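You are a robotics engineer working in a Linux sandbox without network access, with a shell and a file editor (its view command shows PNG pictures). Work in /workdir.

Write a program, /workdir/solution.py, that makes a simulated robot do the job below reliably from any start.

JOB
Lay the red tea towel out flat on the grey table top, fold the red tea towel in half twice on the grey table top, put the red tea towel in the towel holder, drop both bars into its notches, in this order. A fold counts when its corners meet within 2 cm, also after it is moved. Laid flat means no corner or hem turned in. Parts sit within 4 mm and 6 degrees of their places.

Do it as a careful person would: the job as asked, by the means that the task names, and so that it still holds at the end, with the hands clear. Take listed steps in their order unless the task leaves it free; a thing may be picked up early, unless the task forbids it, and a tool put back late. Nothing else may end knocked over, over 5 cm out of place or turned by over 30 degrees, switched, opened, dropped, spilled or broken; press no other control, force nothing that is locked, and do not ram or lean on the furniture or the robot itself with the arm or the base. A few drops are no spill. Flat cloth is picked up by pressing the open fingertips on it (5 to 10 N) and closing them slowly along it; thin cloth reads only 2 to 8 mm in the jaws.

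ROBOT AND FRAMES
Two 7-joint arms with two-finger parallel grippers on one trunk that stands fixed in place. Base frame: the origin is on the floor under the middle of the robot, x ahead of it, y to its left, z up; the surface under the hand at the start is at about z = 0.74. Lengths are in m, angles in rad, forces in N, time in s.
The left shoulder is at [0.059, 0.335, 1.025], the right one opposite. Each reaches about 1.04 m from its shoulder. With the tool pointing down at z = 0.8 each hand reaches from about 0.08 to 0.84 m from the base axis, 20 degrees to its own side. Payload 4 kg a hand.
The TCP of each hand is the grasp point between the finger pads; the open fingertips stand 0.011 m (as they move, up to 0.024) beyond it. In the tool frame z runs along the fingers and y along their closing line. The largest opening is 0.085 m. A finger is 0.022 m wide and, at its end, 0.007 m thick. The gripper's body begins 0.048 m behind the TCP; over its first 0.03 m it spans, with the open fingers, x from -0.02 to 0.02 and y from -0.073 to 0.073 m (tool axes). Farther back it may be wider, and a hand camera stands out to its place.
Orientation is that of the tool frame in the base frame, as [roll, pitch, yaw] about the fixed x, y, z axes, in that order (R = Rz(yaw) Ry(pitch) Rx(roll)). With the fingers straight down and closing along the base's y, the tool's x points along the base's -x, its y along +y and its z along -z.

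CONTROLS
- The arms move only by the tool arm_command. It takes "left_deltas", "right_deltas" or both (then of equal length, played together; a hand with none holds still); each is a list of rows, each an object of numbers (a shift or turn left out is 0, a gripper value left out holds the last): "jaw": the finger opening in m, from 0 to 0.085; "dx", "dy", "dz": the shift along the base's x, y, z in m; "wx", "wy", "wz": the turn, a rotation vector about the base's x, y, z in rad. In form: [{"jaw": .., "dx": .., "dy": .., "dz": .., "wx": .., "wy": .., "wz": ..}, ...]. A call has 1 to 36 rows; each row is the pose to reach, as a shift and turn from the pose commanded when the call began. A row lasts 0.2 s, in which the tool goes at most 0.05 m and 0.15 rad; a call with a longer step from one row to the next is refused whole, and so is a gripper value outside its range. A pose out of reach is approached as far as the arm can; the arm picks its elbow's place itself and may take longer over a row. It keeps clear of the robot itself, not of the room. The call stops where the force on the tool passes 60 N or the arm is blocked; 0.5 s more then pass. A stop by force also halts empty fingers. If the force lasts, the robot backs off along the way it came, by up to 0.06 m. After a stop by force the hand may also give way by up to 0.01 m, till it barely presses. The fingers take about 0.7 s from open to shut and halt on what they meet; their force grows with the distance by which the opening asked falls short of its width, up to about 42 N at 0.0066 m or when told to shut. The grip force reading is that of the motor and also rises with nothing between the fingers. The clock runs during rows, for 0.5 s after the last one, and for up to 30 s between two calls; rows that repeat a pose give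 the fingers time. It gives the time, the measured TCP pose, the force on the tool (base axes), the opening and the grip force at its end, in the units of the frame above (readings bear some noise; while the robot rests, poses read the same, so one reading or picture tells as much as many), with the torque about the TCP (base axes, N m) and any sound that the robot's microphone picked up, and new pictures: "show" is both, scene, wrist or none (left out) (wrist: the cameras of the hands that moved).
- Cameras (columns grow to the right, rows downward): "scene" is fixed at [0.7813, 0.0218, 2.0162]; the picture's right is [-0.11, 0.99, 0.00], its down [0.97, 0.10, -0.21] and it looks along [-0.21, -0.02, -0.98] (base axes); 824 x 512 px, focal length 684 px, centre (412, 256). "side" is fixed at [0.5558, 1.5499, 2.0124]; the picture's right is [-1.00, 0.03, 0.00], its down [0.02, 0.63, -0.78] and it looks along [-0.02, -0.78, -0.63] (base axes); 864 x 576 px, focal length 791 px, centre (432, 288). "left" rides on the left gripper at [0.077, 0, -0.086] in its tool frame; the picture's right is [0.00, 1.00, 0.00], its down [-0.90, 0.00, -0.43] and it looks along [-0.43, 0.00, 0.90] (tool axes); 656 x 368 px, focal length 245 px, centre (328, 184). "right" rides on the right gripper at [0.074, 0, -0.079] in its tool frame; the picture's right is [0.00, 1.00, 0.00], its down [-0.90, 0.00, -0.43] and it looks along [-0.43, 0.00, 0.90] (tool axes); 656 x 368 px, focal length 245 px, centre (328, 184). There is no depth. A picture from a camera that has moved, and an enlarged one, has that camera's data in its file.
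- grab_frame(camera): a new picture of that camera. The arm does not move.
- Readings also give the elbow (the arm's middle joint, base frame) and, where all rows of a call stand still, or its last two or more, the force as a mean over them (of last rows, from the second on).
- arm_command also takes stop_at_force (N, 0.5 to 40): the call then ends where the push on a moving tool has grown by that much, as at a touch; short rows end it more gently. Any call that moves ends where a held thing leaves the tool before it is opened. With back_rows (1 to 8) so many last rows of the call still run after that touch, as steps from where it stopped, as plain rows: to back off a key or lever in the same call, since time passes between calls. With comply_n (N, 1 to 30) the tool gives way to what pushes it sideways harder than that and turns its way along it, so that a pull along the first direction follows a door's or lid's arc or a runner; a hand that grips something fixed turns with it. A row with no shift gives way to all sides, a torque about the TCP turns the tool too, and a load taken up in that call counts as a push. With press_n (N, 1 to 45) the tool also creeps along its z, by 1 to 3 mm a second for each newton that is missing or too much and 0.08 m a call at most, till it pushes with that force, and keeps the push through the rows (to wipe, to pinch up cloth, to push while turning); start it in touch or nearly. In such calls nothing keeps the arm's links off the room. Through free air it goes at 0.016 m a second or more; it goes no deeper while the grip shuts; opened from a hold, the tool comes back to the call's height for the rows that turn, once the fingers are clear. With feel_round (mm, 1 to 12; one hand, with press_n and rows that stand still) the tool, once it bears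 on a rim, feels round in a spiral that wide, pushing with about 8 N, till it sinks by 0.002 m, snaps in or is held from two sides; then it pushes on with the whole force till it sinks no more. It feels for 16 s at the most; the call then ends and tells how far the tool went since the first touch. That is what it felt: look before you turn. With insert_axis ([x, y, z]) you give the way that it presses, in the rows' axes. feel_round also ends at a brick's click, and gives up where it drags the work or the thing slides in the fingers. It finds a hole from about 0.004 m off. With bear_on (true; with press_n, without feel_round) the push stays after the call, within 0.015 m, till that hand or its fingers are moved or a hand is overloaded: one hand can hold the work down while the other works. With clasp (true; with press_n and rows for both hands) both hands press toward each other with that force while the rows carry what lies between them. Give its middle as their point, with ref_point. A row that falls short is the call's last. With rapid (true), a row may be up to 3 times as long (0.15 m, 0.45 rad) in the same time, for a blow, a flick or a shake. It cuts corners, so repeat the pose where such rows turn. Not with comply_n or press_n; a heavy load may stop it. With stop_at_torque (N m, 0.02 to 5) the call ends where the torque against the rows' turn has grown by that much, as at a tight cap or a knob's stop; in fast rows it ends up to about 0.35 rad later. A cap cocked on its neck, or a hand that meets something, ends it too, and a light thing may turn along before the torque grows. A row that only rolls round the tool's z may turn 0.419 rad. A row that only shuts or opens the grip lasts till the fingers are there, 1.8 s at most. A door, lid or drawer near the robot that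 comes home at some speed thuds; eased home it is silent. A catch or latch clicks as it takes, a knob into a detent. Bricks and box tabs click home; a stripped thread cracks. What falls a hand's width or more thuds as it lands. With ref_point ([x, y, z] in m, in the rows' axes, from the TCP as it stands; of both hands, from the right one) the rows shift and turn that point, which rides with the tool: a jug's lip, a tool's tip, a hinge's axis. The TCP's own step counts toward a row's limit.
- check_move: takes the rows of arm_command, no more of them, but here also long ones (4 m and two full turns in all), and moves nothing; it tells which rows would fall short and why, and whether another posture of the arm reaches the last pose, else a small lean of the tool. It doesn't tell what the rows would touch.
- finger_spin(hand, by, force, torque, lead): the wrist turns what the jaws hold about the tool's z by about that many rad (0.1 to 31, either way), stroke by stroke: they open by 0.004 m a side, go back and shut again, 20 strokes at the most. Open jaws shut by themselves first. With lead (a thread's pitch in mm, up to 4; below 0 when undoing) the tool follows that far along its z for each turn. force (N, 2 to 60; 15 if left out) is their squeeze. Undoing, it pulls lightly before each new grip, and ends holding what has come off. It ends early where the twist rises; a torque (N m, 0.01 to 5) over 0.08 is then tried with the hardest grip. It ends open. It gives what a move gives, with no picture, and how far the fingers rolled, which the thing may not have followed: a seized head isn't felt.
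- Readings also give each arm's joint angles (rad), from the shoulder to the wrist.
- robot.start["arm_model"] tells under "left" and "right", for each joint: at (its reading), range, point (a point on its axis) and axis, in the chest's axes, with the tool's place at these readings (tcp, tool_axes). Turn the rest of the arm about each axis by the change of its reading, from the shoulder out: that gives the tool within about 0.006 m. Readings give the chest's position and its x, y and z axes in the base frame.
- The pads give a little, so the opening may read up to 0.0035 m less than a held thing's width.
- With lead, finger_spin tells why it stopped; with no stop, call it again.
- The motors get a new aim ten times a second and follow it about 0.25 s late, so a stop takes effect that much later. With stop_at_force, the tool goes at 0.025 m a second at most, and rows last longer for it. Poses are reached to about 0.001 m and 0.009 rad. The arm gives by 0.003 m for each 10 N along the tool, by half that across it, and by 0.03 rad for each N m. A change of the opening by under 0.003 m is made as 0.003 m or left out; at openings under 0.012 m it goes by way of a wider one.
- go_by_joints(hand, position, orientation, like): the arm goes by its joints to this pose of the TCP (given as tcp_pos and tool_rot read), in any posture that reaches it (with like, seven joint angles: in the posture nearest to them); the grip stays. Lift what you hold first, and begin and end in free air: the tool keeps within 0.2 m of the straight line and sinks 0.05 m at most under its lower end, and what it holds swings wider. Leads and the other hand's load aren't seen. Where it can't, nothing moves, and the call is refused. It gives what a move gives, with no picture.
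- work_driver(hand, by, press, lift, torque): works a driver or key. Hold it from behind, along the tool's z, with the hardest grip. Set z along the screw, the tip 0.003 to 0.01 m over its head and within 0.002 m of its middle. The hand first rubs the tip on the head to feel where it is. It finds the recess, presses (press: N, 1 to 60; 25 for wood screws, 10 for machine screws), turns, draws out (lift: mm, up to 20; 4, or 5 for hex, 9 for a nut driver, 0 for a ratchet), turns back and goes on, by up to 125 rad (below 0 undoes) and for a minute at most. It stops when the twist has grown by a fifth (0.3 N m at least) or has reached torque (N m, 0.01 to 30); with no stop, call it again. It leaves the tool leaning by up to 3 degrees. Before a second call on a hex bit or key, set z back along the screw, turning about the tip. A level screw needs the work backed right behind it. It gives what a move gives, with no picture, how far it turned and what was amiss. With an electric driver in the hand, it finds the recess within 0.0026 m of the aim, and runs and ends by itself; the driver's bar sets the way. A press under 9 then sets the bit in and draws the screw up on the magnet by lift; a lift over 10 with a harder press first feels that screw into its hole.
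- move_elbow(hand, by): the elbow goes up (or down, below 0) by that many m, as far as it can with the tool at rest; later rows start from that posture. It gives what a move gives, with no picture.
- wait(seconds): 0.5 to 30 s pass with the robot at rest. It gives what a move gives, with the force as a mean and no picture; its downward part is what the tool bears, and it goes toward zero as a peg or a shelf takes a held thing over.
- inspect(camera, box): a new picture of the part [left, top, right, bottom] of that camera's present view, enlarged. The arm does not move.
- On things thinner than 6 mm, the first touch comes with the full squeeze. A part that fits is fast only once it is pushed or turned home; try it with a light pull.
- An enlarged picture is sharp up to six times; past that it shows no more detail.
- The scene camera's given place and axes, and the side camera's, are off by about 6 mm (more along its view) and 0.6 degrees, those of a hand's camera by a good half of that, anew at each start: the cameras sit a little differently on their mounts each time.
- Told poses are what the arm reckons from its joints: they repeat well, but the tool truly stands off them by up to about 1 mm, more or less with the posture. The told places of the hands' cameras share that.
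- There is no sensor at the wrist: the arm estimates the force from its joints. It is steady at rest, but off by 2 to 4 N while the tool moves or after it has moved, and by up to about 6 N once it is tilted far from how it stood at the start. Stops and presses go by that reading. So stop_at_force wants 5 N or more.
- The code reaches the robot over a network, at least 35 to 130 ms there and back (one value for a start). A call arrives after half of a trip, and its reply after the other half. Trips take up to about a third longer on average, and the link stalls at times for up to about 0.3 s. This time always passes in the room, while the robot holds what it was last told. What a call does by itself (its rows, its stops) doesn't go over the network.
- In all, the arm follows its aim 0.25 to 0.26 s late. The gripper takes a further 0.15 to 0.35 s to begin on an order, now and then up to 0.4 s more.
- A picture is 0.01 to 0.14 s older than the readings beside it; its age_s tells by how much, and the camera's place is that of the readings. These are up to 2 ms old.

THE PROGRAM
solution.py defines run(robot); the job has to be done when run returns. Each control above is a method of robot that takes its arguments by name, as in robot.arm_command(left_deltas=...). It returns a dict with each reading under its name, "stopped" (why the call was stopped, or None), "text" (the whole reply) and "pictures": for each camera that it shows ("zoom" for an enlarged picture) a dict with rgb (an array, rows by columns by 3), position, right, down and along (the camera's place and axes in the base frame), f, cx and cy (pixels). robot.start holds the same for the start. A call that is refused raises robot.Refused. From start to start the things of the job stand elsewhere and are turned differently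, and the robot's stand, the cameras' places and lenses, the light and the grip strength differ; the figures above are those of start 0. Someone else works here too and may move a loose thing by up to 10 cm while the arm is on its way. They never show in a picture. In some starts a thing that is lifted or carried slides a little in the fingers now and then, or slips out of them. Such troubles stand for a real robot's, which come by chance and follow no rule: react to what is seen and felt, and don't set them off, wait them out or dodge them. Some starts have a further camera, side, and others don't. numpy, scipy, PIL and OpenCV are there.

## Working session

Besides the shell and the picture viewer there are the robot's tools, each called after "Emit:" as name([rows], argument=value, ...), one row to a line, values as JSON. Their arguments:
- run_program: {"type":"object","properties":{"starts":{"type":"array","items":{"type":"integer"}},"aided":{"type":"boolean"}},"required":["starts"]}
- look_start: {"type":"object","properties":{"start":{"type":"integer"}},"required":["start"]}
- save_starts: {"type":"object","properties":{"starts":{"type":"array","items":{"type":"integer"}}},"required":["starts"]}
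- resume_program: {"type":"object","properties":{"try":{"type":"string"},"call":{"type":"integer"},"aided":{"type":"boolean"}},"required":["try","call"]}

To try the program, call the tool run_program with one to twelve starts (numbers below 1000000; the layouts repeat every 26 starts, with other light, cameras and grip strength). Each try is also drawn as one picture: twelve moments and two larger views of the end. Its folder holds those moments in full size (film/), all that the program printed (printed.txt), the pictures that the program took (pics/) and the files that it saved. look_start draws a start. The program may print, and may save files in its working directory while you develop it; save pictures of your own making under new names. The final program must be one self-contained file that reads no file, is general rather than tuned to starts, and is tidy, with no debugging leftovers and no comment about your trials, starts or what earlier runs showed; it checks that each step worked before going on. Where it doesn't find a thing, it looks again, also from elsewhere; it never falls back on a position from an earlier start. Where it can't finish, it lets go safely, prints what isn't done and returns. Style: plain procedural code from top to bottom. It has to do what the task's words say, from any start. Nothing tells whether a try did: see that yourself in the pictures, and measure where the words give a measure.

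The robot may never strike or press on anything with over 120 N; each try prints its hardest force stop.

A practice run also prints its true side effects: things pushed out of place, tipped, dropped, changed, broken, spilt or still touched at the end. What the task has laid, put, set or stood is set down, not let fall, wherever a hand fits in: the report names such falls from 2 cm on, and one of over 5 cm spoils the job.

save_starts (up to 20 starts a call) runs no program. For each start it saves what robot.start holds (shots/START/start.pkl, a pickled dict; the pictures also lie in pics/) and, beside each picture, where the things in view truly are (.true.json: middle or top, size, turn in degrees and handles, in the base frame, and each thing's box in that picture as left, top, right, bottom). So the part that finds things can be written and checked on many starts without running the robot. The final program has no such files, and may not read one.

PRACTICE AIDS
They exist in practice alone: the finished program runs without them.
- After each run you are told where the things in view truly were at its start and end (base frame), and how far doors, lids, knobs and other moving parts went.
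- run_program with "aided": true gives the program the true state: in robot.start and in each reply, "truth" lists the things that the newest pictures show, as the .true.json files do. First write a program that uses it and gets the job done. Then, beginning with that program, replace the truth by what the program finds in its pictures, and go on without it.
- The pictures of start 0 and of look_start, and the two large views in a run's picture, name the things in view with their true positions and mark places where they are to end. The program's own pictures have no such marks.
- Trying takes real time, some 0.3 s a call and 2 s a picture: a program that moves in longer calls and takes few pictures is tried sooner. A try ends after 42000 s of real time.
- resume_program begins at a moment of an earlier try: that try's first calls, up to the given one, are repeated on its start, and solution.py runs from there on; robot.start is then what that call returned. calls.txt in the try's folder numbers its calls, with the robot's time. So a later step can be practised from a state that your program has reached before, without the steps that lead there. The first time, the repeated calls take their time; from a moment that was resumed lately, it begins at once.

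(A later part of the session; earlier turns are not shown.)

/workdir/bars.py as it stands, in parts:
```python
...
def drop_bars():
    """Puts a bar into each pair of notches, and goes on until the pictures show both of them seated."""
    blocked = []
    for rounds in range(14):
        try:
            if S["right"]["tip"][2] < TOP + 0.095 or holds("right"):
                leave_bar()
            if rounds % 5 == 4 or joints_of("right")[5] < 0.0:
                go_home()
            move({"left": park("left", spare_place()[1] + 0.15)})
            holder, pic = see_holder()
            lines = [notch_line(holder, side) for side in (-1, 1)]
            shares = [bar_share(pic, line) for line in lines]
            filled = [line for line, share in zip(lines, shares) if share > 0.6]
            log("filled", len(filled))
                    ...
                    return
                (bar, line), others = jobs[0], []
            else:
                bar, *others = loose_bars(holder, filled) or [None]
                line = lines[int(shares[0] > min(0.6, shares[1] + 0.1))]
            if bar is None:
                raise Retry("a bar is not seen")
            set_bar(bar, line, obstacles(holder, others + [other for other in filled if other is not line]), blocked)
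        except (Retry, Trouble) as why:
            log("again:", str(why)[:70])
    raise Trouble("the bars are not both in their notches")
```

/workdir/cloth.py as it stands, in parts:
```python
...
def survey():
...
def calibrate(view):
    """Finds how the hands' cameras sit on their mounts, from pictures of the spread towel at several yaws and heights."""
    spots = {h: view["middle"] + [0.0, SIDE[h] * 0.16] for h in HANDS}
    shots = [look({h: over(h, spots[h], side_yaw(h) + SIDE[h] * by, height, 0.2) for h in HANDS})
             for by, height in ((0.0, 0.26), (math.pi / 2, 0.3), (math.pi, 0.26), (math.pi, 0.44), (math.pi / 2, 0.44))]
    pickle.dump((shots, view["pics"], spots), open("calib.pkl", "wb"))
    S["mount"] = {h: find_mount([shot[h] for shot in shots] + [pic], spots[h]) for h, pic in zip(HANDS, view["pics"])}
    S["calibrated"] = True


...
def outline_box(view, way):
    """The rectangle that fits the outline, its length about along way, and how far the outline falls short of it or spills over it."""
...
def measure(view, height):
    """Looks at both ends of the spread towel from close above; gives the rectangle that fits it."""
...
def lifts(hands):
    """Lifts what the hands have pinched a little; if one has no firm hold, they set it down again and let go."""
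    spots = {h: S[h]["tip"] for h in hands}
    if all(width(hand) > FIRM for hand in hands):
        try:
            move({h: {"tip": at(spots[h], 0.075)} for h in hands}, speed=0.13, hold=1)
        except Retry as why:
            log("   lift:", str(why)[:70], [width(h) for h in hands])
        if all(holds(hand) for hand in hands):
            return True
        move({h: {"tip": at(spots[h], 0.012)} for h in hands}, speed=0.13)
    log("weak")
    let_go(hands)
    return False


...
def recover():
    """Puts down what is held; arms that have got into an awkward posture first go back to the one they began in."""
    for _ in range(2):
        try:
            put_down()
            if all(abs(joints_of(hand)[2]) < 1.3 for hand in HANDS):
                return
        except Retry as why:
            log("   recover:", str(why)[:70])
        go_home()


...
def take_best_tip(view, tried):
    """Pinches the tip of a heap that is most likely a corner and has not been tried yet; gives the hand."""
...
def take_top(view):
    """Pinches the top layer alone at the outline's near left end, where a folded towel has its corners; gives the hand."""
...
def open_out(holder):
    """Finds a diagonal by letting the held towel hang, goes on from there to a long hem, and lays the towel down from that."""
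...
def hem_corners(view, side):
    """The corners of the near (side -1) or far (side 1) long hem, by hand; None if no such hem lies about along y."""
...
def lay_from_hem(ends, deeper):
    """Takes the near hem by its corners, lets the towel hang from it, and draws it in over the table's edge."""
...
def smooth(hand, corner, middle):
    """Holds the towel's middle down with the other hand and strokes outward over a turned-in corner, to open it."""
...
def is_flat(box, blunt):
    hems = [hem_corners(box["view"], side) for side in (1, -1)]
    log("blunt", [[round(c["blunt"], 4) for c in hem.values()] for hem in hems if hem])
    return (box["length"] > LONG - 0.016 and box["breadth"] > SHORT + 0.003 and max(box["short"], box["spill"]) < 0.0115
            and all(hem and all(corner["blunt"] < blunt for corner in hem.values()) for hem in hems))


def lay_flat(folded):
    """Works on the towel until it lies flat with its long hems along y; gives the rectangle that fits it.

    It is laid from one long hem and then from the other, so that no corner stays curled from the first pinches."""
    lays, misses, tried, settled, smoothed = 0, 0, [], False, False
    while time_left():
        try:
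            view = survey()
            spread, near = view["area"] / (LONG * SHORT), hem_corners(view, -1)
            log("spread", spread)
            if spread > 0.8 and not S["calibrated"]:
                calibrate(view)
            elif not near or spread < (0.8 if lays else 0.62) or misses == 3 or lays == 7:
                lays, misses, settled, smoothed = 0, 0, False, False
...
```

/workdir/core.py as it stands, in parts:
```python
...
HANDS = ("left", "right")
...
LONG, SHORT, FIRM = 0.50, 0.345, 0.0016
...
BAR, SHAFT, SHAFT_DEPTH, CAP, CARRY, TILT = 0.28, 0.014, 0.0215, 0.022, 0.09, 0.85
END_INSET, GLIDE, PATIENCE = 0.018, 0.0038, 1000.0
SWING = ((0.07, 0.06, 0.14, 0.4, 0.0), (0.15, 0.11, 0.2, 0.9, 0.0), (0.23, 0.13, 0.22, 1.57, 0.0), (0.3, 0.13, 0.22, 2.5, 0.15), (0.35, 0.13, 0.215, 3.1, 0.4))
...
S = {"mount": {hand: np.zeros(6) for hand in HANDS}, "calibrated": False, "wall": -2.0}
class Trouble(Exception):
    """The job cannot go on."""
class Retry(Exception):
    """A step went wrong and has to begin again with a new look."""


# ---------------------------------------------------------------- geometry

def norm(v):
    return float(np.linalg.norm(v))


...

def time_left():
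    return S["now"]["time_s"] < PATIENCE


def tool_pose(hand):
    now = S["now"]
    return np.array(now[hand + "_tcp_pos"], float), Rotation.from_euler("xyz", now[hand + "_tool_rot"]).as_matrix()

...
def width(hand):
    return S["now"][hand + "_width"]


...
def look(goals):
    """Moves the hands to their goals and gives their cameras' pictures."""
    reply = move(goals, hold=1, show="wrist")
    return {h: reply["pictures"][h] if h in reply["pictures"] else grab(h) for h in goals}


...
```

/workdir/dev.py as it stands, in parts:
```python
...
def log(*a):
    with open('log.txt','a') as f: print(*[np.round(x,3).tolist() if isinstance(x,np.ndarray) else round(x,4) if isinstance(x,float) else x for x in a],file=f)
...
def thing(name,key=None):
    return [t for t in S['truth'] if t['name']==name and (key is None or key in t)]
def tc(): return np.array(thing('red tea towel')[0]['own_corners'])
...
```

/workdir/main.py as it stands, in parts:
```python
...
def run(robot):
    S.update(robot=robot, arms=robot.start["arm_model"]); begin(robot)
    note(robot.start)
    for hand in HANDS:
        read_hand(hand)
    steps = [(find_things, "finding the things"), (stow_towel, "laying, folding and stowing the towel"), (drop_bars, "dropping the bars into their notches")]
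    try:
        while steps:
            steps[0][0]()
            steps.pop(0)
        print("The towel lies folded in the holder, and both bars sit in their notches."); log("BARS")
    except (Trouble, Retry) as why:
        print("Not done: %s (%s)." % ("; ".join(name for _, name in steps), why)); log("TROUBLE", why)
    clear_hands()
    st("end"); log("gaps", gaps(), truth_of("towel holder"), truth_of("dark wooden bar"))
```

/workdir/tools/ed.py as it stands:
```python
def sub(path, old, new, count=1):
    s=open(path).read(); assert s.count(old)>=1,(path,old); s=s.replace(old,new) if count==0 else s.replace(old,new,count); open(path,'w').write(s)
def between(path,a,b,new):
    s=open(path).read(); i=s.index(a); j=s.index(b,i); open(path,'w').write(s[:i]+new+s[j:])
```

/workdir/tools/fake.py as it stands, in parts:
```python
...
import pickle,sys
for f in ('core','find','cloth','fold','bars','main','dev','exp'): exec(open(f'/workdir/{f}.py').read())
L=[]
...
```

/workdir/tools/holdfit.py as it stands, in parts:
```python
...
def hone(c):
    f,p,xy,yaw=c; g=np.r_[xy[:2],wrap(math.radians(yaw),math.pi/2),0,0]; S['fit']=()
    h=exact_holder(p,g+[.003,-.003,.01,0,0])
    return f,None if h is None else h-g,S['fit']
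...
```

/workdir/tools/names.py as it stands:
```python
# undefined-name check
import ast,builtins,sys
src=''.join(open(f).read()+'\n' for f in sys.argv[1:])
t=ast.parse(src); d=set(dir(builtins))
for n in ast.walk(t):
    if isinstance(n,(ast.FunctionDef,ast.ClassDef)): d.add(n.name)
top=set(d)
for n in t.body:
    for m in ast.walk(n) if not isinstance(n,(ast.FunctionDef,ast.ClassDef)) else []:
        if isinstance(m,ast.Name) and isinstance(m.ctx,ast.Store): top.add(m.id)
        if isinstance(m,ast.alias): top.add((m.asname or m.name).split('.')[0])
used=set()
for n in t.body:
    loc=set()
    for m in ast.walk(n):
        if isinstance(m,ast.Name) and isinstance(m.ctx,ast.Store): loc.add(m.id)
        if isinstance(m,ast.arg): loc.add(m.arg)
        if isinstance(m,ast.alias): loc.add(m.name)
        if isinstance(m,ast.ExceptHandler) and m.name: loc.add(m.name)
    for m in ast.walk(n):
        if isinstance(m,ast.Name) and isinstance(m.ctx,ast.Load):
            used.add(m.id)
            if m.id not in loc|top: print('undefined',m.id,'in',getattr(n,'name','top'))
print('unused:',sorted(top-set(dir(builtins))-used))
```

```bash
cd /workdir; for s in 0 7 9 10 12 14 16 28 30 37 39; do echo "== $s"; python3 - <<EOF
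import re,ast,numpy as np
L=open('keep083/083_start$s/log.txt').read().split('\n')
last=None
for i,l in enumerate(L):
    if l.startswith('       [['): last=np.array(ast.literal_eval(l[7:l.index(']]')+2]))
    if l.startswith('FLAT'): print(' flat  z',((last[:,2]-.741)*1000).round().astype(int).tolist(),'far' ,np.flatnonzero(last[:,0]>last[:,0].mean()).tolist())
    if l.startswith('SIDES'):
        c=np.array(ast.literal_eval(l[l.index('[['):l.index(']]')+2]))
        if 'first' in l: print(' fold1 z',((c[:,2]-.741)*1000).round().astype(int).tolist(),((c[0]-c[1])*1000).round().astype(int).tolist(),((c[3]-c[2])*1000).round().astype(int).tolist())
        else: print(' fold2',((c-[*c[:,:2].mean(0),.741])*1000).round().astype(int).tolist())
EOF
done
```

```text
== 0
 flat  z [11, 13, 0, 15] far [0, 3]
 fold1 z [0, 15, 1, 0] [-2, -15, -15] [1, -2, -1]
 fold2 [[-3, 2, 14], [3, -1, 4], [0, 1, 1], [2, -1, 0]]
 fold2 [[-4, 1, 21], [1, -2, 11], [0, 1, 9], [2, 1, 8]]
 flat  z [0, 1, 3, 0] far [0, 3]
 fold1 z [0, 3, 8, 6] [2, 5, -3] [2, 0, -2]
== 7
 flat  z [16, 8, 0, 18] far [0, 3]
 fold1 z [0, 11, 1, 0] [-2, -3, -11] [1, -1, -1]
 fold2 [[-4, -2, 18], [0, 3, 2], [0, 1, 1], [3, -2, 0]]
== 9
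 flat  z [0, 2, 0, 18] far [0, 3]
 fold1 z [6, 7, 4, 0] [0, 14, -1] [3, 3, -4]
 fold2 [[-2, -12, 0], [0, -25, 4], [10, 31, 0], [-9, 5, 14]]
 fold2 [[4, -4, 8], [0, -16, 8], [7, 23, 8], [-11, -4, 20]]
== 10
 flat  z [0, 10, 13, 0] far [1, 2]
 fold1 z [10, 0, 0, 0] [-6, 7, 10] [-3, 1, 0]
 fold2 [[0, 0, 2], [5, -4, 0], [-3, 1, 15], [-2, 4, 10]]
 fold2 [[1, 0, 9], [7, 0, 8], [-4, -1, 20], [-3, 0, 16]]
== 12
 flat  z [0, 18, 14, 0] far [1, 2]
 fold1 z [0, 0, 0, 0] [-2, 1, 0] [-2, 6, 0]
 fold2 [[-1, -4, 1], [2, -5, 0], [0, 5, 18], [0, 4, 10]]
== 14
 flat  z [12, 18, 2, 0] far [0, 3]
 fold1 z [0, 22, 5, 2] [-8, -14, -22] [16, -16, -3]
== 16
 flat  z [6, 15, 13, 6] far [1, 2]
 fold1 z [13, 0, 0, 12] [0, -1, 13] [-4, -8, 12]
 fold2 [[7, 13, 0], [-6, -1, 15], [1, -4, 0], [-4, -9, 1]]
 fold2 [[4, 14, 8], [-7, -6, 22], [4, -2, 8], [-1, -5, 8]]
== 28
 flat  z [3, 10, 1, 0] far [1, 2]
 fold1 z [9, 0, 3, 0] [-7, 5, 9] [-5, 5, -3]
 fold2 [[1, 0, 3], [7, -3, 0], [-6, 0, 12], [-3, 2, 11]]
 fold2 [[2, 0, 10], [9, 0, 8], [-6, -2, 15], [-4, 0, 14]]
== 30
 flat  z [7, 0, 0, 13] far [0, 3]
 fold1 z [0, 3, 1, 0] [1, 8, -3] [1, 4, -1]
 fold2 [[-1, -13, 0], [-4, -19, 0], [10, 28, 3], [-5, 3, 12]]
 flat  z [0, 16, 9, 15] far [0, 3]
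 fold1 z [6, 20, 7, 0] [-10, -3, -14] [18, 6, -7]
== 37
 flat  z [0, 8, 12, 0] far [1, 2]
 fold1 z [3, 0, 0, 0] [-4, 4, 3] [-3, 2, 0]
 fold2 [[3, -2, 0], [6, -5, 0], [-6, 4, 12], [-3, 3, 7]]
 flat  z [8, 4, 5, 18] far [1, 2]
 fold1 z [13, 8, 6, 20] [-2, -5, 5] [4, -17, 14]
 fold2 [[18, 21, 0], [-6, -7, 15], [-7, -1, 6], [-6, -13, 16]]
== 39
 flat  z [0, 13, 13, 8] far [1, 2]
 fold1 z [7, 0, 0, 11] [-4, 6, 7] [-2, 6, 11]
 fold2 [[1, 2, 3], [4, -3, 0], [-3, -1, 19], [-2, 2, 8]]
 fold2 [[1, 1, 9], [4, 0, 8], [-2, -2, 22], [-1, 1, 13]]
```

```bash
cd /workdir; python3 - <<'EOF'
import glob,re
for d in sorted(glob.glob('keep07[78]/*')+glob.glob('keep083/*')):
    try: L=open(d+'/log.txt').read().split('\n')
    except: continue
    out=[]; sp=None
    for i,l in enumerate(L):
        if l.startswith('spread'):
            sp=float(l.split()[1]); b=next((x for x in L[i+1:i+3] if x.startswith('box')),None)
            out.append(f'{sp:.2f}'+(f"/{float(b.split(']')[1].split()[1])*1000:.0f}" if b and sp>.6 else ''))
        elif l.startswith('[laid'): out.append('>')
        elif l.startswith('stroke'): out.append('s')
        elif l.startswith('hem span'): out.append('OPEN')
        elif l.startswith(('FLAT','IN','BARS')): out.append(l)
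        elif l.startswith('AGAIN'): out.append('AG')
    print(d[8:],' '.join(out).replace('> >','>').replace('> >','>').replace('0.','.'))
EOF
```

```text
077_start0 .20 > OPEN > .95 .96 > 1.01 > 1.02/493 FLAT > IN BARS
077_start1 .23 > OPEN > .81 .82 > .95 > .89 > .95/458 > .95/461 > .95/458 > OPEN > .83 > .95 > .95/459 > .95/455 > .95/458 >
077_start11 .21 > OPEN > .87 .88 > .95 > 1.01/494 FLAT > IN
077_start13 .19 > OPEN > .93 .92 > 1.03 > 1.02/491 FLAT > IN BARS
077_start14 .19 > OPEN > .92 .91 > 1.03 1.02 > 1.04/499 FLAT > IN
077_start16 .17 > OPEN > .86 .87 > OPEN > .87 > 1.03 > 1.02/495 > 1.03/497 FLAT > IN BARS
077_start18 .21 > OPEN > .79 > 1.03 1.03 > 1.03/497 FLAT > IN BARS
077_start2 .19 > OPEN > .81 .81 > .93 > 1.02/493 FLAT > AG .19 > OPEN > .79
077_start3 .18 .18 .18 .18 .18 .18 .18 .18 .18 .18 .18 .18 .18 .18
077_start5 .17 > .59 > OPEN > .91 .92 > .92 > .92/488 > .93/493 > .93/495 > .94/492 .23
077_start7 .21 > OPEN > .88 .87 > 1.02 > 1.03/496 FLAT > IN
077_start8 .21 > OPEN > .88 .88 > 1.02 > 1.01/490 FLAT > AG .54 .54 > .64 > OPEN > .93 > .94 > 1.02/493 > 1.03/494 > 1.01/488 FLAT
078_start1 .23 > OPEN > .91 .91/484 > 1.02/492 1.03/493 > 1.03/495 FLAT > AG .27 .18 > OPEN > .88/473 > 1.00/486
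078_start11 .21 > OPEN > .86 .87/488 > 1.04/497 .79 > OPEN > .89/486 > 1.03/497 .77 > OPEN > .89/485 > .95/497 .73 > OPEN > .87/484
078_start13 .19 > OPEN > .83 .82/459 > 1.01/490 .79 > OPEN > .87/473 > 1.01/489 .82 > OPEN > .87/469 > 1.02/490 .78
078_start15 .22 > OPEN > .89 .86/478 .88/489 > .92/493 .71 > OPEN > .88/481 > 1.01/490 .81 > OPEN > .87/476 > 1.02/492 .81 >
078_start17 .21 > OPEN > .93 .93/493 > 1.03/494 > 1.03/494 FLAT > IN BARS
078_start18 .21 > OPEN > .90 .89/460 > 1.03/493 .36 > OPEN > .96/484 > .95/493 .36 > OPEN > .99/485 > 1.01/491 > 1.03/498 FLAT > AG .26
078_start2 .19 > OPEN > .98 .99/484 > .96/495 > 1.03/496 > .95/495 > 1.03/495 .95/478 > .95/494 > 1.03 > OPEN > .88/477 > 1.03/495 > .95/494 > 1.03/496
078_start3 .18 > OPEN > .91 .91/484 .92/489 > 1.03/494 .82 > OPEN > .89/481 > 1.02/493 1.02/493 > 1.03/495 1.00/483 > 1.02/491 .90/471 >
078_start4 .21 > OPEN > .92 .90/455 > 1.02/492 .79 > OPEN > .88/474 > 1.02/493 .81 > OPEN > .89/480 > 1.02/494 .79 >
078_start5 .17 > OPEN > .85 .86/481 .88/480 > 1.00/486 > 1.03/495 FLAT > IN
078_start6 .22 > OPEN > .86 .85/474 > 1.02/492 > 1.03/497 FLAT > AG .25 > .53 >
078_start8 .21 > OPEN > .92 .92/471 > 1.02/493 .78 > OPEN > .85/475 > .94/494 .78 > OPEN > .85/471 .88/487 > 1.02/493 > 1.03/497
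083_start0 .20 > OPEN > .95 .96/481 > 1.03/492 > 1.03/493 FLAT > IN AG .14 > OPEN > .97/474 > 1.02/490 > 1.03/496 FLAT > AG .51
083_start10 .22 > OPEN > .91 .89/477 > 1.02/492 > 1.03/497 FLAT > IN BARS
083_start12 .23 > OPEN > .92 .91/486 > 1.03/494 > .95/496 > 1.02/492 FLAT > AG .27 .14 > .30 .17 > OPEN > .99/488 >
083_start14 .19 > OPEN > .86 .85/452 > .96/462 > .97/467 > .97/463 > .97/465 > .96/461 > .97/470 > .97 > OPEN > .85/479 s .86/486 > 1.03/495 > 1.03/497 > 1.03/498 s 1.00/489 > 1.02/493 FLAT >
083_start16 .17 > OPEN > .87 .89/484 > 1.02/493 > .95/496 > 1.03/495 FLAT > IN AG .15 > OPEN > .89/484 .88/493 > .90/491 > 1.02/494 >
083_start19 .16 > OPEN > .88 .88/485 > .95/497 > 1.03/495 > .96/497 > 1.03/496 > .96/497 .94/495 > .94/493 > 1.03 > OPEN > .96/486
083_start28 .18 > OPEN > .89 .89/479 > 1.02/490 > 1.02/492 FLAT > IN BARS
083_start30 .20 > OPEN > .85 .85/471 > 1.01/489 > 1.02/491 > 1.02/492 FLAT > AG .26 > OPEN > .90/479 > 1.01/489 .96/485 > 1.02/495 > 1.01/493 s 1.02/496 FLAT >
083_start37 .21 > OPEN > .94 .95/482 > 1.03/498 > 1.04/500 FLAT > AG .27 > OPEN > .88/488 > 1.03/498 1.02/500 > .92/501 > 1.03/498 FLAT > AG .27
083_start39 .19 > OPEN > .84 .86/476 > 1.03/496 > 1.03/496 FLAT > IN BARS
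083_start7 .21 > OPEN > .91 .90/481 .92/486 > 1.03/496 > 1.03/495 FLAT > AG .26 > OPEN > .86/477 > .93/491 .89/486
083_start9 .18 > OPEN > .85 .85/459 > .96/463 > .97/465 > .97/465 > .96/460 > .96/464 > .97/465 > .95 > OPEN > .92/490 .92/494 > 1.02/495 1.00/494 FLAT > IN AG
```

```bash
cd /workdir; for s in 30 9 10; do echo "== $s"; awk '/^FOLD1/{p=1} p{print} /^STACK/{if(p) exit}' keep083/083_start$s/log.txt | grep -v '^box\|^SIDES\|^gaps\|watch\|tight\|^holder\|elbow' | sed -E 's/ real=[0-9]+//; s/F=\[[^]]*\]//g; s/0\.([0-9])/.\1/g' | cut -c1-210 | tail -n +3; done; ls keep083/083_start30 | grep -E 'level|stack|fold|measure' | grep jpg | tr '\n' ' '
```

```text
== 30
       [[.375, .091, .741], [.374, .083, .744], [.372, -.409, .742], [.373, -.405, .741]] .51 .752 
corner [.548, -.406] [.548, -.404]
[shut] t=24.5 l:[.39, .174, .99] y180 w=.0853  r:[.527, -.386, .742] y270 w=.0084 
       [[.374, .091, .741], [.374, .082, .743], [.375, -.411, .743], [.376, -.406, .741]] .5 .756 
flap K-guess [.036, .029, .027] [.011, .011, .007] lean [-.002, .4]
in K-guess [.046, .026, .028] [.021, .009, .007] lean [-.002, .4]
down K-guess [.01, .032, .027] [-.001, .011, .01] lean [-.002, .4]
K K-guess [.003, .03, .03] [-.002, .01, .008] lean [-.002, .4]
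[K] t=267.8 l:[.386, .007, .803] y110 w=.0023  r:[.394, -.036, .955] y92 w=.0023 
       [[.372, .07, .741], [.372, .062, .744], [.389, .065, .843], [.384, .045, .821]] .23 .971 
[level] t=271.4 l:[.378, -.071, .899] y179 w=.0023  r:[.526, -.062, .885] y90 w=.0029 
       [[.372, .07, .741], [.372, .062, .744], [.39, -.026, .94], [.371, -.05, .934]] .24 .94 
   in tool [[20, -18, -56], [-1, 1, -41]]
depths [.044, .044, .044, .044] [[.02, -.018, -.056], [-.001, .001, -.041]]
shift [.0, -.022] [.37, .067] depth .03
[landed] t=274.4 l:[.378, .043, .759] y180 w=.0023  r:[.528, .051, .751] y90 w=.0029 
       [[.373, .072, .741], [.373, .064, .744], [.389, .096, .783], [.373, .071, .79]] .24 .791 
   in tool [[-6, -25, -3], [-6, -33, -6], [2, -1, -42], [18, -25, -50]]
[free] t=279.6 l:[.39, .297, .99] y180 w=.0223  r:[.528, .021, .86] y90 w=.0128 
       [[.373, .072, .741], [.37, .066, .741], [.384, .113, .744], [.369, .088, .753]] .25 .773 
FOLD2
[stack] t=287.9 l:[.39, .297, .99] y180 w=.0223  r:[.448, -.058, .953] y180 w=.0853 
       [[.373, .072, .741], [.37, .066, .741], [.384, .113, .744], [.369, .088, .753]] .25 .773 
STACK top short [.019, -.004] weave -.1987
== 9
       [[.42, .139, .747], [.42, .125, .748], [.415, -.36, .745], [.418, -.357, .741]] .5 .757 
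corner [.592, -.358] [.59, -.357]
[shut] t=473.5 l:[.433, .221, .99] y180 w=.085  r:[.569, -.339, .743] y270 w=.0083 
       [[.419, .137, .746], [.419, .123, .748], [.418, -.361, .745], [.422, -.358, .741]] .49 .757 
flap K-guess [-.052, -.002, .024] [-.05, -.02, .001] lean [.003, .401]
in K-guess [-.051, -.007, .022] [-.046, -.022, -.001] lean [.003, .401]
down K-guess [-.013, .021, .023] [-.018, -.002, -.002] lean [.003, .401]
K K-guess [-.001, .026, .022] [-.006, .005, -.007] lean [.003, .401]
[K] t=497.2 l:[.426, .052, .805] y111 w=.0025  r:[.435, .009, .956] y93 w=.0029 
       [[.418, .117, .746], [.419, .103, .748], [.425, .107, .837], [.42, .086, .808]] .23 .973 
[level] t=50.4 l:[.427, -.02, .899] y180 w=.0025  r:[.568, -.013, .884] y90 w=.0032 
       [[.418, .117, .746], [.419, .103, .748], [.435, .01, .95], [.408, -.005, .924]] .24 .95 
   in tool [[18, 1, -57], [-14, 1, -31]]
depths [] [[.018, .001, -.057], [-.014, .001, -.031]]
shift [.002, -.023] [.418, .117] depth .03
[landed] t=503.3 l:[.426, .093, .759] y181 w=.0025  r:[.569, .101, .751] y90 w=.0029 
       [[.418, .122, .741], [.42, .109, .744], [.432, .136, .799], [.409, .112, .781]] .25 .799 
   in tool [[-7, -21, 0], [-12, 1, -32], [-8, -33, -6], [15, -7, -57]]
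[free] t=507.3 l:[.433, .347, .99] y180 w=.0223  r:[.569, .071, .86] y90 w=.0119 
       [[.418, .123, .741], [.42, .11, .745], [.43, .166, .741], [.411, .14, .755]] .27 .765 
FOLD2
[stack] t=515.3 l:[.433, .347, .99] y180 w=.0223  r:[.493, -.009, .953] y180 w=.0853 
       [[.418, .123, .741], [.42, .11, .745], [.43, .166, .741], [.411, .14, .755]] .27 .765 
STACK top short [.009, .007] weave .4666
== 10
       [[.415, .367, .751], [.421, .36, .741], [.421, -.129, .741], [.418, -.128, .741]] .5 .754 
corner [.593, -.129] [.59, -.128]
[shut] t=24.2 l:[.434, .451, .991] y180 w=.0851  r:[.567, -.11, .742] y270 w=.0033 
       [[.414, .367, .751], [.421, .36, .741], [.419, -.125, .741], [.415, -.125, .742]] .49 .754 
flap K-guess [.002, -.002, -.001] [-.002, -.0, -.002] lean [.006, .402]
in K-guess [.0, -.002, -.001] [-.004, -.0, -.002] lean [.006, .402]
down K-guess [.0, -.002, -.002] [-.004, -.001, -.002] lean [.006, .402]
K K-guess [-.002, -.002, -.003] [-.004, .001, -.005] lean [.006, .402]
[K] t=256.5 l:[.428, .283, .804] y110 w=.0022  r:[.436, .24, .956] y92 w=.0022 
       [[.413, .355, .751], [.42, .349, .741], [.424, .312, .809], [.426, .309, .811]] .24 .972 
[level] t=259.2 l:[.422, .21, .901] y180 w=.0022  r:[.568, .218, .885] y90 w=.003 
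       [[.413, .355, .751], [.42, .349, .741], [.409, .224, .922], [.413, .225, .923]] .25 .93 
   in tool [[-5, -1, -28], [-9, 0, -27]]
depths [.032, .032, .032, .032, .032, .032, .032, .03, .029, .029, .028, .028, .028, .027] [[-.009, -.0, -.027], [-.005, -.001, -.028]]
shift [.002, -.015] [.414, .354] depth .0325
[landed] t=262.1 l:[.422, .328, .757] y180 w=.0022  r:[.575, .337, .75] y89 w=.0022 
       [[.413, .356, .75], [.42, .349, .741], [.413, .345, .778], [.414, .345, .777]] .25 .783 
   in tool [[-3, -27, -2], [-4, 0, -27], [-5, 0, -28], [-8, -26, -14]]
[free] t=265.8 l:[.431, .584, .991] y180 w=.0226  r:[.576, .307, .861] y89 w=.0126 
       [[.413, .356, .743], [.418, .352, .741], [.41, .357, .756], [.411, .36, .751]] .26 .761 
FOLD2
[stack] t=273.5 l:[.431, .584, .99] y180 w=.0226  r:[.479, .211, .949] y180 w=.0851 
       [[.413, .356, .743], [.418, .352, .741], [.41, .357, .756], [.411, .36, .751]] .26 .761 
STACK top short [.004, -.003] weave .608
v16_measure.jpg v20_measure.jpg v22_measure.jpg v23_fold.jpg v24_level.jpg v25_levelr.jpg v27_stack.jpg v47_measure.jpg v49_measure.jpg v51_measure.jpg v52_fold.jpg 
```

```bash
cd /workdir; python3 - <<'EOF'
import glob,re,ast,numpy as np
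for d in sorted(glob.glob('keep07[78]/*')+glob.glob('keep083/*')):
    try: L=open(d+'/log.txt').read().split('\n')
    except: continue
    out=[]
    for i,l in enumerate(L):
        if l.startswith('corner ['):
            j=next((k for k in range(i,min(i+8,len(L))) if L[k].startswith('[shut')),None)
            if j: out.append('w'+re.findall(r'w=([\d.]+)',L[j])[1][1:]+' z'+re.search(r'r:\[[^\]]*, ([\d.]+)\]',L[j]).group(1)[2:]+' F'+re.findall(r'F=\[[^\]]*, ([-\d.]+)\]',L[j])[1])
        elif l.startswith('flap K-guess'):
            a,b=[np.array(ast.literal_eval(x)) for x in re.findall(r'\[[^\]]*\]',l)[:2]]; out.append('flap'+str((a*1000).round().astype(int).tolist()).replace(' ','')+'d'+str(((a-b)*1000).round().astype(int).tolist()).replace(' ',''))
        elif l.startswith('[K]'): out.append('K'+'/'.join(x[1:] for x in re.findall(r'w=([\d.]+)',l)))
        elif l.startswith('[stack]'):
            c=np.array(ast.literal_eval(L[i+1][7:L[i+1].index(']]')+2])); out.append('GAP%d/%d |'%(max(np.linalg.norm(c[:,None]-c,axis=2).ravel())*1000,max(np.linalg.norm((c[:,None]-c)[...,:2],axis=2).ravel())*1000))
    if out: print(d[8:],' '.join(out))
EOF
```

```text
077_start0 w.0026 z743 F5.6 flap[20,-11,-6]d[22,-16,-3] K.0023/.0026 GAP13/5 |
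077_start11 w.0056 z743 F6.6 flap[34,-10,24]d[13,-8,36] K.002/.0024 GAP169/168 |
077_start13 w.0048 z743 F6.9 flap[9,-8,-9]d[5,-9,-2] K.0024/.0024 GAP17/4 |
077_start14 w.0036 z743 F7.9 flap[10,-10,-5]d[18,-10,-5] K.0024/.0029 GAP14/4 |
077_start16 w.0048 z742 F7.2 flap[6,-10,0]d[20,-13,0] K.0029/.0023 GAP19/8 |
077_start18 w.0061 z743 F6.7 flap[-2,7,0]d[5,6,7] K.0024/.0024 GAP16/13 |
077_start2 w.0047 z742 F7.1 flap[25,9,14]d[50,63,51] K.0015/.0025 K.0015/.0025
077_start7 w.0048 z743 F6.9 flap[11,-7,-6]d[10,-4,0] K.0024/.0024 GAP11/10 |
078_start1 w.0069 z742 F6.3 w.0055 z743 F6.7 w.0032 z742 F6.0 flap[71,-54,0]d[52,-63,9] K.0021/.0028 K.0021/.0028 GAP204/204 |
078_start17 w.0087 z742 F7.6 flap[13,-14,-7]d[17,-20,-5] K.0023/.0023 GAP16/12 |
078_start18 w.0054 z743 F7.0 flap[5,-11,-1]d[1,-18,1] K.0024/.0024 GAP18/16 |
078_start5 w.0027 z742 F6.3 flap[6,-12,-2]d[13,-13,-4] K.0023/.0027 GAP17/3 |
078_start6 w.0065 z743 F6.0 w.0023 z743 F8.1 flap[23,-24,2]d[-13,-43,1] K.0021/.0023 K.0021/.0023
083_start0 w.005 z743 F6.4 flap[17,-14,-4]d[18,-16,0] K.0023/.0023 GAP15/6 |
083_start10 w.0033 z742 F5.4 flap[2,-2,-1]d[4,-2,1] K.0022/.0022 GAP17/10 |
083_start12 w.0066 z743 F7.6 flap[39,-9,-3]d[14,-17,-4] K.0028/.0024 GAP20/9 |
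083_start16 w.0048 z742 F6.0 flap[13,1,5]d[-29,-7,-7] K.0023/.0023 GAP24/24 |
083_start28 w.0028 z743 F8.1 flap[-5,-9,-7]d[2,-11,1] K.0024/.0028 GAP17/13 |
083_start30 w.0084 z742 F6.9 flap[36,29,27]d[25,18,20] K.0023/.0023 GAP49/49 | w.0055 z742 F5.1
083_start37 w.0048 z743 F7.2 flap[-2,-12,-5]d[4,-10,-3] K.0024/.0024 GAP19/15 | w.0067 z743 F5.3 flap[38,3,21]d[22,20,28] K.0024/.0024 GAP44/41 |
083_start39 w.0047 z743 F6.9 flap[5,-7,-5]d[13,-8,-3] K.0025/.0025 GAP20/6 |
083_start7 w.0032 z743 F4.9 flap[-9,-3,1]d[-21,2,3] K.0024/.0028 GAP19/7 |
083_start9 w.0083 z743 F7.2 flap[-52,-2,24]d[-2,18,23] K.0025/.0029 GAP57/56 |
```

```bash
cd /workdir; for f in core find cloth fold bars main; do cp $f.py tools/${f}_083.py; done
cat > /tmp/e1.py <<'EOF'
exec(open('tools/ed.py').read())
s=open('cloth.py').read()
i=s.index('def lay_flat(folded):')
s=s[:i]+'''def is_stuck(view, lays):
    """Whether laying the towel from a long hem will not do: it is not spread enough, or a short hem has stayed turned in."""
    spread = view["area"] / (LONG * SHORT)
    if not lays:
        return spread < 0.62
    return lays == 7 or spread < 0.8 or outline_box(view, [0.0, 1.0])["length"] < LONG - 0.024


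def lay_flat(folded):
    """Works on the towel until it lies flat with its long hems along y; gives the rectangle that fits it.

    It is laid from one long hem and then from the other, so that no corner stays curled from the first pinches."""
    lays, misses, tried, smoothed = 0, 0, [], False
    while time_left() > TIME_TO_FINISH:
        try:
            view = survey()
            spread, near = view["area"] / (LONG * SHORT), hem_corners(view, -1)
            log("spread", spread)
            if spread > 0.8 and not S["calibrated"]:
                calibrate(view)
            elif lays > 1 and spread > 0.97 and is_flat(box := measure(view, 0.002), 0.012 if lays < 3 else 0.0135 if lays < 5 else 0.015):
                return box
            elif not near or misses == 3 or is_stuck(view, lays):
                lays, misses, smoothed = 0, 0, False
                by_top, folded = folded, not folded
                open_out(take_top(view) if by_top else take_best_tip(view, tried))
                folded = False
            else:
                turned_in = [h for h in HANDS if near[h]["blunt"] > (0.016 if lays else 0.0125) and lays != 1 and not smoothed]
                for hand in turned_in:
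                    smooth(hand, near[hand], view["middle"]); log("stroke", hand)
                smoothed = bool(turned_in)
                if not turned_in:
                    lays, misses = (lays + 1, 0) if lay_from_hem(near, 0.004 * misses) else (lays, misses + 1)
        except SETBACKS as why:
            report("Laying the towel flat goes on", why)
            misses = min(misses + 1, 3)
            recover()
    raise Trouble("the towel does not lie flat")
'''
open('cloth.py','w').write(s)
sub('core.py','''def time_left():
    return S["now"]["time_s"] < PATIENCE
''','''def time_left():
    return TIME_ALLOWED - S["now"]["time_s"]


def report(what, why):
    print("%s at %d s: %s" % (what, S["now"]["time_s"], str(why).split(";")[0]))
''')
sub('core.py','END_INSET, GLIDE, PATIENCE = 0.018, 0.0038, 1000.0','END_INSET, GLIDE = 0.018, 0.0038\nTIME_ALLOWED, TIME_TO_FINISH = 1380.0, 280.0')
sub('core.py','''    """A step went wrong and has to begin again with a new look."""
''','''    """A step went wrong and has to begin again with a new look."""


# A picture that defeats a fit is met like any other setback, with a new look.
SETBACKS = (Retry, ValueError, IndexError)
''')
sub('main.py','    while time_left():','    while time_left() > TIME_TO_FINISH:')
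sub('main.py','''        except Retry as why:
            log("AGAIN:", str(why)[:70])''','''        except SETBACKS as why:
            report("The towel is begun again", why)''')
sub('main.py','''        except Retry as why:
            log("again:", str(why)[:70])''','''        except SETBACKS as why:
            report("The table is looked over again", why)''')
sub('main.py','    except (Trouble, Retry) as why:','    except (Trouble, *SETBACKS) as why:')
sub('bars.py','''    for rounds in range(14):
        try:''','''    for rounds in range(14):
        if time_left() < 0:
            break
        try:''')
sub('bars.py','''        except (Retry, Trouble) as why:
            log("again:", str(why)[:70])''','''        except (Trouble, *SETBACKS) as why:
            report("The bars are looked for again", why)''')
EOF
python3 /tmp/e1.py
cat > tools/strip.py <<'EOF'
# builds the tidy file: removes the development calls
import ast,re,sys
DEV={'log','st','show','snap','snaps','krel','kin','sides','zoom','jw','keep','dump','trace','watch','begin'}
def is_dev(n):
    if isinstance(n,ast.Expr) and isinstance(n.value,ast.Call):
        f=n.value.func
        return (isinstance(f,ast.Name) and f.id in DEV) or ast.unparse(f)=='pickle.dump'
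    if isinstance(n,ast.Assign): return ast.unparse(n.targets[0]) in ("S['fit']","S['truth']")
    if isinstance(n,ast.If): return not n.orelse and all(map(is_dev,n.body))
    return False
src=''.join(open(f'/workdir/{f}.py').read().rstrip('\n')+'\n\n\n' for f in ('core','find','cloth','fold','bars','main')).rstrip('\n')+'\n'
lines=src.split('\n'); off=[0]
for l in lines: off.append(off[-1]+len(l)+1)
spans=[]
def walk(n):
    for c in ast.iter_child_nodes(n):
        if isinstance(c,ast.stmt) and is_dev(c): spans.append((off[c.lineno-1]+c.col_offset,off[c.end_lineno-1]+c.end_col_offset))
        else: walk(c)
walk(ast.parse(src))
for a,b in sorted(spans,reverse=True): src=src[:a]+'\0'+src[b:]
out=[]
for l in src.split('\n'):
    if '\0' in l:
        l=l.replace('; \0','').replace('\0; ','').replace('\0','')
        if not l.strip(): continue
    out.append(l)
src='\n'.join(out)
open(sys.argv[1],'w').write(src)
EOF
python3 tools/strip.py /tmp/final.py; python3 -c "
import ast;ast.parse(open('/tmp/final.py').read())"; grep -n 'as why' -A2 /tmp/final.py
```

```text
210:        except S["robot"].Refused as why:
211-            return
212-
--
301:        except S["robot"].Refused as why:
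302-            raise Retry(str(why)) from why
303-        missed = 0.0
--
324:        except S["robot"].Refused as why:
325-            continue
326-        read_hand(hand)
--
875:        except Retry as why:
876-        if all(holds(hand) for hand in hands):
877-            return True
--
914:        except Retry as why:
915-        go_home()
916-
--
1184:        except SETBACKS as why:
1185-            report("Laying the towel flat goes on", why)
1186-            misses = min(misses + 1, 3)
--
1685:        except (Trouble, *SETBACKS) as why:
1686-            report("The bars are looked for again", why)
1687-    raise Trouble("the bars are not both in their notches")
--
1745:        except SETBACKS as why:
1746-            report("The table is looked over again", why)
1747-            go_home()
--
1774:        except SETBACKS as why:
1775-            report("The towel is begun again", why)
1776-    raise Trouble("the folds did not come right")
--
1802:    except (Trouble, *SETBACKS) as why:
1803-        print("Not done: %s (%s)." % ("; ".join(name for _, name in steps), why))
1804-    clear_hands()
Traceback (most recent call last):
  File "<string>", line 2, in <module>
    import ast;ast.parse(open('/tmp/final.py').read())
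               ~~~~~~~~~^^^^^^^^^^^^^^^^^^^^^^^^^^^^^^
    return compile(source, filename, mode, flags,
                   _feature_version=feature_version, optimize=optimize)
  File "<unknown>", line 876
    if all(holds(hand) for hand in hands):
    ^^
IndentationError: expected an indented block after 'except' statement on line 875
```

```bash
cd /workdir; for s in 10 28 39 9 19; do grep -o 't=[0-9.]* real=[0-9]*' keep083/083_start$s/log.txt | awk 'NR%14==0' | tr '\n' ' '; grep -o 't=[0-9.]* real=[0-9]*' keep083/083_start$s/log.txt | tail -1; done; python3 -m black --version; python3 -m pyflakes --version; python3 -m pycodestyle --version; python3 --version
```

```text
t=111.4 real=1104 t=221.6 real=1982 t=349.2 real=2961 t=366.3 real=3017
t=115.4 real=1185 t=214.5 real=2045 t=317.5 real=3022 t=396.6 real=3327
t=100.2 real=1201 t=209.0 real=2102 t=392.6 real=3250 t=430.9 real=3375
t=99.7 real=1087 t=202.7 real=2001 t=291.8 real=2937 t=377.3 real=3974 t=473.5 real=4662 t=561.8 real=5427
t=103.5 real=1195 t=204.7 real=2245 t=298.0 real=3126 t=394.9 real=4097 t=495.6 real=5151 t=561.7 real=6022
Python 3.13.15
python3.13: No module named black
python3.13: No module named pyflakes
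python3.13: No module named pycodestyle
```

```bash
cd /workdir; cat > /tmp/e2.py <<'EOF'
exec(open('tools/ed.py').read())
sub('core.py','''        except S["robot"].Refused as why:
            log("   elbow refused", str(why)[:150])
''','''        except S["robot"].Refused:
''')
sub('core.py','''        except S["robot"].Refused as why:
            log("   home refused", str(why)[:150])
''','''        except S["robot"].Refused:
''')
sub('cloth.py','''            log("   lift:", str(why)[:70], [width(h) for h in hands])
''','''            report("A trial lift ended early", why)
''')
sub('cloth.py','A trial lift ended early','A lift ended early')
sub('cloth.py','''            log("   recover:", str(why)[:70])
''','''            report("The arms go back to their first posture", why)
''')
EOF
python3 /tmp/e2.py; python3 tools/strip.py /tmp/final.py; python3 tools/names.py /tmp/final.py; wc -l /tmp/final.py; awk 'length>130' /tmp/final.py | wc -l;  awk 'length>140' /tmp/final.py | wc -l; grep -n 'truth\|pickle\|P\.get\|log(' /tmp/final.py | grep -v np.log; awk 'length>130 {print NR": "$0}' /tmp/final.py
```

```text
unused: []
1806 /tmp/final.py
73
33
15:                        [0, 0, -0.12, 0.04], [0, 0, -0.17, 0.042], [0, 0, -0.22, 0.045], [0, 0, -0.275, 0.046], [0.076, 0, -0.12, 0.023],
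26: SWING = ((0.07, 0.06, 0.14, 0.4, 0.0), (0.15, 0.11, 0.2, 0.9, 0.0), (0.23, 0.13, 0.22, 1.57, 0.0), (0.3, 0.13, 0.22, 2.5, 0.15), (0.35, 0.13, 0.215, 3.1, 0.4))
176:     return np.vstack([points[-1] + (HAND_BALLS[:, :3] + TCP_TO_TIP * UP) @ axes.T, arm]), np.r_[HAND_BALLS[:, 3], [ARM_RADIUS] * len(arm)]
192:     """Swings the elbow, with the hand where it is, to the place from which the path is easiest; in small steps if it holds something."""
209:             note(S["robot"].go_by_joints(hand=hand, position=now[hand + "_tcp_pos"], orientation=now[hand + "_tool_rot"], like=choices[step].tolist()))
322:                 note(S["robot"].go_by_joints(hand=hand, position=start[hand + "_tcp_pos"], orientation=start[hand + "_tool_rot"], like=start[hand + "_joint angles"]))
478:     return {"mask": mask, "known": known, "outline": outline, "free": free, "low": np.array(low), "cell": cell, "rgb": best[..., 4:],
529:     """The place of the outline at index as a tip: its point, its inward way, and whether it looks like a flat corner of the towel."""
531:     (p, u, su), (q, v, sv) = (fit_line(line[(index + s * np.arange(8, np.clip(straight_run(view, index, s) - 10, 50, 80))) % len(line)]) for s in (1, -1))
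536:     inward = unit(unit(p - line[index]) + unit(q - line[index]) + 0.3 * across(line[(index + 1) % len(line)] - line[index - 1]) / 0.002 * (angle > 2.3))
539:     return {"point": point, "inward": inward, "edges": (u, v), "angle": angle, "blunt": blunt, "weave": weave.real, "plain": abs(weave),
554:     """The corner that lies farthest along way, where its two hems would meet if it were not turned in; None if it is not square."""
565:         return {"point": point, "inward": inward, "edges": (u, v), "angle": angle, "blunt": blunt, "weave": weave, "clean": blunt < 0.012}
585:     """Where between low and high the grey top begins (sign 1) or ends (sign -1) along x (axis 0) or y (axis 1); None if not seen."""
606:         low, high = np.maximum(low, [S["table"]["near"] - 0.03, S["wall"] - 0.01]), np.minimum(high, [S["table"]["far"] + 0.01, S["table"]["left"] + 0.02])
614:         out = np.maximum(np.abs(x * math.cos(angle) + y * math.sin(angle)) - shape[0] / 2, np.abs(y * math.cos(angle) - x * math.sin(angle)) - shape[1] / 2)
616:         scores.append(cv2.filter2D(field, -1, (inside / inside.sum() - outside / outside.sum()).astype(np.float32), borderType=cv2.BORDER_CONSTANT))
633:     """Seeks the thing's edge within reach of each point of its model; gives the eye, the points' heights, the rays and which were found."""
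641:     like = looks_like(np.vstack([colours.reshape(-1, 3), rgb[shown]]), np.r_[np.zeros(free.size, bool), np.ones(shown.sum(), bool)])
647:     return eye, heights, (points + steps[12:-12][edge.argmax(1)][:, None] * normals - eye[:2]) / (eye[2] - z)[:, None], edge.max(1) > 1.0
666:         found = np.array([[np.sum(good & (model[:, 4:] @ side > 0.5)) > 2 for side in ((1, 0), (-1, 0), (0, 1), (0, -1))] for *_, good in sights])
709:         model = [(u, s * wide / 2, (CAP + tall) / 2, (CAP - tall) / 2, 0, s) for s in (-1, 1) for u in np.linspace(-0.105, 0.105, 12)]
734:     return cloth_view(pics, np.array([table["near"] - 0.03, table["middle"] - 0.42]), np.array([table["far"], table["left"] + 0.03]), height)
741:     return list(look({h: {**over(h, np.array([x, table["middle"] + SIDE[h] * 0.16]), side_yaw(h), 0.47), "jaw": 0.085} for h in HANDS}).values())
766:     return next((t for t in tips if t and norm(t["point"] - corner["point"]) < 0.03), corner if off_outline(view, corner["point"]) < corner["blunt"] + 0.008 else None)
819:     """The rectangle that fits the outline, its length about along way, and how far the outline falls short of it or spills over it."""
832:     box = {"view": view, "middle": middle, "way": way, "length": length, "breadth": breadth, "short": max(-out.min(), 0.7 * max(blunt)), "spill": out.max()}
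865:     play({h: [{**S[h], "jaw": S[h]["jaw"] * k, "tip": S[h]["tip"] + (1 - k) * way} for k in parts] for h, way in ways.items()}, press_n=7)
900:         move({OTHER[hand]: [{"jaw": 0.04}, {"tip": S[OTHER[hand]]["tip"] + [0.0, -SIDE[hand] * 0.1, 0.08]}, park(OTHER[hand], table["middle"])]})
901:         move({hand: [{"tip": at([table["front"] + x, table["middle"]], z), "lean": (0.0, 0.0)} for x, z in ((0.1, 0.55), (0.2, 0.2), (0.3, 0.04))]})
968:     legs = [pair(x, z, span, y) for x, z in ((near - 0.04, length + 0.04), (near - 0.04, max(0.08, length - 0.13)), (near + 0.04, 0.065),
969:                                                (min(near + 0.13, end - 0.03), max(low, 0.028)), (end - 0.01, max(low, 0.016)), (end, low))]
997:     move({holder: [{"tip": at(S[holder]["tip"], 0.2), "lean": (0.0, 0.0)}, {"tip": at([near + 0.12, y], 0.6), "yaw": side_yaw(holder)}],
1003:                   taker: [{}, {"yaw": side_yaw(holder), "jaw": 0.06}, over(taker, spot, side_yaw(holder), 0.307)]}, speed=0.2, show="wrist")
1007:         tip = free_end(look({taker: {**over(taker, spot + [0.08, 0.0], side_yaw(taker), 0.307), "jaw": 0.085}})[taker], S[holder]["tip"][:2])
1021:     """Lays the towel down doubled along the line between the hands. Gives the span, and the hand at which the upper layer's long hem ends."""
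1058:                 - 0.7 * tip_yaw(hand, tip)[1] - norm(tip["point"] - SHOULDER[hand][:2]) - sum(norm(tip["point"] - p) < 0.04 for p in tried))
1120:     move({h: {**goal, "yaw": side_yaw(h)} for h, goal in pair(S["table"]["near"] + 0.08, SHORT + 0.04, span - 0.004, lean=(0.0, 0.0)).items()})
1123:     move({h: [{"jaw": 0.04, "tip": S[h]["tip"] + [0.018, 0.0, 0.0]}, {}, {}, {}, {"tip": S[h]["tip"] + [0.055, 0.0, 0.0]}] for h in HANDS}, speed=0.08)
1143:     move({hand: [fingertip(hand, xy, height) for xy, height in ((start, 0.012), (start, GLIDE), (end, GLIDE), (back, 0.02), (back, 0.05))]}, speed=0.12)
1172:             elif lays > 1 and spread > 0.97 and is_flat(box := measure(view, 0.002), 0.012 if lays < 3 else 0.0135 if lays < 5 else 0.015):
1216:     return read_off(view, "red", spot + np.arange(-0.04, 0.04, 0.001)[:, None, None] * way + np.arange(-0.015, 0.015, 0.001)[:, None] * across(way)).mean(1)
1221:     return max(np.arange(-reach, reach, 0.0005), key=lambda shift: np.corrcoef(pattern, stripes(view, spot + shift * way, way))[0, 1])
1225:     """Where the towel's long middle line meets this hand's end. The stripes are followed from the middle, as the towel may lie bowed."""
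1265:     return np.array([corner_near(box["view"], box["middle"] + (u * box["length"] + v * box["breadth"]) / 2, u, v) for u, v in sides])
1284:     """Makes sure that the twice folded towel is smooth, and that the stripes of its top layer put that layer's corner on the others."""
1290:     for (u, v), (p, q) in zip(itertools.permutations((flat["way"], across(flat["way"]))), itertools.permutations((-way, -across(way)))):
1291:         offsets.append(stripe_shift(stripes(flat["view"], top + 0.06 * u + 0.035 * v, u), view, bottom + 0.06 * p + 0.035 * q, p, 0.0215))
1300:         pic = look({"right": {**over("right", corner + END_INSET * way, yaw, 0.24, 0.2), "jaw": 0.06}, "left": park("left", corner[1] + LONG / 2)})["right"]
1310:     """Swings the held end over like a door, so that its loose corners hang free, and takes those by their faces with the left hand."""
1312:     legs = [{"tip": at(start + ahead * way - back * out, height), "yaw": heading(way) + math.pi - angle, "lean": lean * way} for ahead, back, height, angle, lean in SWING]
1315:     hem, inward, fingers = (np.r_[-math.sin(a) * way, math.cos(a)] for a in (sag - 0.12, sag - 0.12 + math.pi / 2, 0.5 + math.pi / 2))
1322:         move({"left": [{"tip": middle + depth * inward - 0.075 * fingers, "jaw": 0.085}, {"tip": middle + depth * inward}]}, speed=0.12, hold=1)
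1344:     """Carries the right end of the doubled towel over in both hands and lays it on the left end; gives the middle of the stack."""
1354:         return {"right": {"tip": right, "yaw": heading(way), "lean": reach_lean("right", right, min(0.3, 2 * short) * way, way if short > 0.1 else None)},
1359:     view = cloth_view([pics["left"]], near_left - [0.06, 0.08], np.minimum(near_left + [0.13, 0.06], [2.0, S["table"]["left"]]), 0.008)
1365:     move({"left": [{}, {}, {"jaw": 0.022, "tip": left + 0.006 * UP}, {}, {}, {}, {"tip": left + 0.04 * ahead + 0.012 * UP}, {"tip": at(left + 0.06 * ahead, 0.1)}, park("left", near_left[1] - 0.1)],
1366:           "right": [{"jaw": 0.012, "tip": right + 0.002 * aside + 0.001 * UP}, {}, {}, {}, {}, {}, {"tip": at(right + 0.002 * aside, 0.05)}, {"tip": at(right - 0.03 * ahead, 0.12)}]})
1373:         pic = look({hand: {**over(hand, middle, math.pi + wrap(heading(way) - math.pi / 2, math.pi), 0.32, 0.2), "jaw": 0.085}})[hand]
1433:         points, depth = cells * view["cell"] + view["low"], ndimage.distance_transform_edt(view["mask"])[tuple(cells.T)] * view["cell"]
1434:         beyond = np.max(np.abs((points - holder[:2]) @ np.array([along(holder[2]), across(along(holder[2]))]).T) - HOLDER / 2, axis=1)
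1476:     return norm(bar[:2] - line[:2]) < 0.05 and abs((bar[:2] - line[:2]) @ across(along(line[2]))) < 0.015 and abs(wrap(bar[2] - line[2], math.pi)) < 0.1
1496:     """A close picture of a bar, from nearly straight above or aslant from one side; from the other side if the wall is in the way."""
1502:         return look({"right": {**over("right", bar[:2], yaw - math.copysign(math.pi, yaw - 2.8), bar[3] + 0.24, ahead), "jaw": 0.06}})["right"]
1506:     """Measures a bar from close above, and from a second place unless it lies on the table or is seated; None if it is not there."""
1510:         bar = min(bars, key=lambda b: norm(b[:2] - guess[:2]) + 2 * abs((b[:2] - guess[:2]) @ across(along(guess[2]))) + 0.1 * abs(math.sin(b[2] - guess[2])), default=None)
1543:             guesses = rough_bars(look({"right": {**over("right", xy, math.pi, 0.42), "jaw": 0.06}})["right"], xy - 0.35, xy + 0.35)
1569:     points = [at(xy, PRONG) for xy in placed(holder, np.array(prongs))] + [p for a, b in zip(corners, corners[1:] + corners[:1]) for p in np.linspace(a, b, 30)]
1570:     return points + [at(bar[:2] + u * along(bar[2]), bar[3] + CAP + u * bar[4]) for bar in bars for u in np.linspace(-BAR / 2, BAR / 2, 30)]
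1586:         if all(0.277 < s < 0.71 and b < 1.88 for s, b in spans) and all(yaw_room("right", g["tip"], g["yaw"]) > 0.3 for g in goals):
1646:     move({"right": [lifted(bar, first, offset, pitch), bar_grip(line, second, offset, pitch, CARRY - line[3]), bar_grip(line, second, offset, pitch, 0.032)]}, speed=0.12)
1719:     """Finds the table's near and left edges and the room that holder and bars leave; an edge counts once two looks agree on it."""
1798:     steps = [(find_things, "finding the things"), (stow_towel, "laying, folding and stowing the towel"), (drop_bars, "dropping the bars into their notches")]
```

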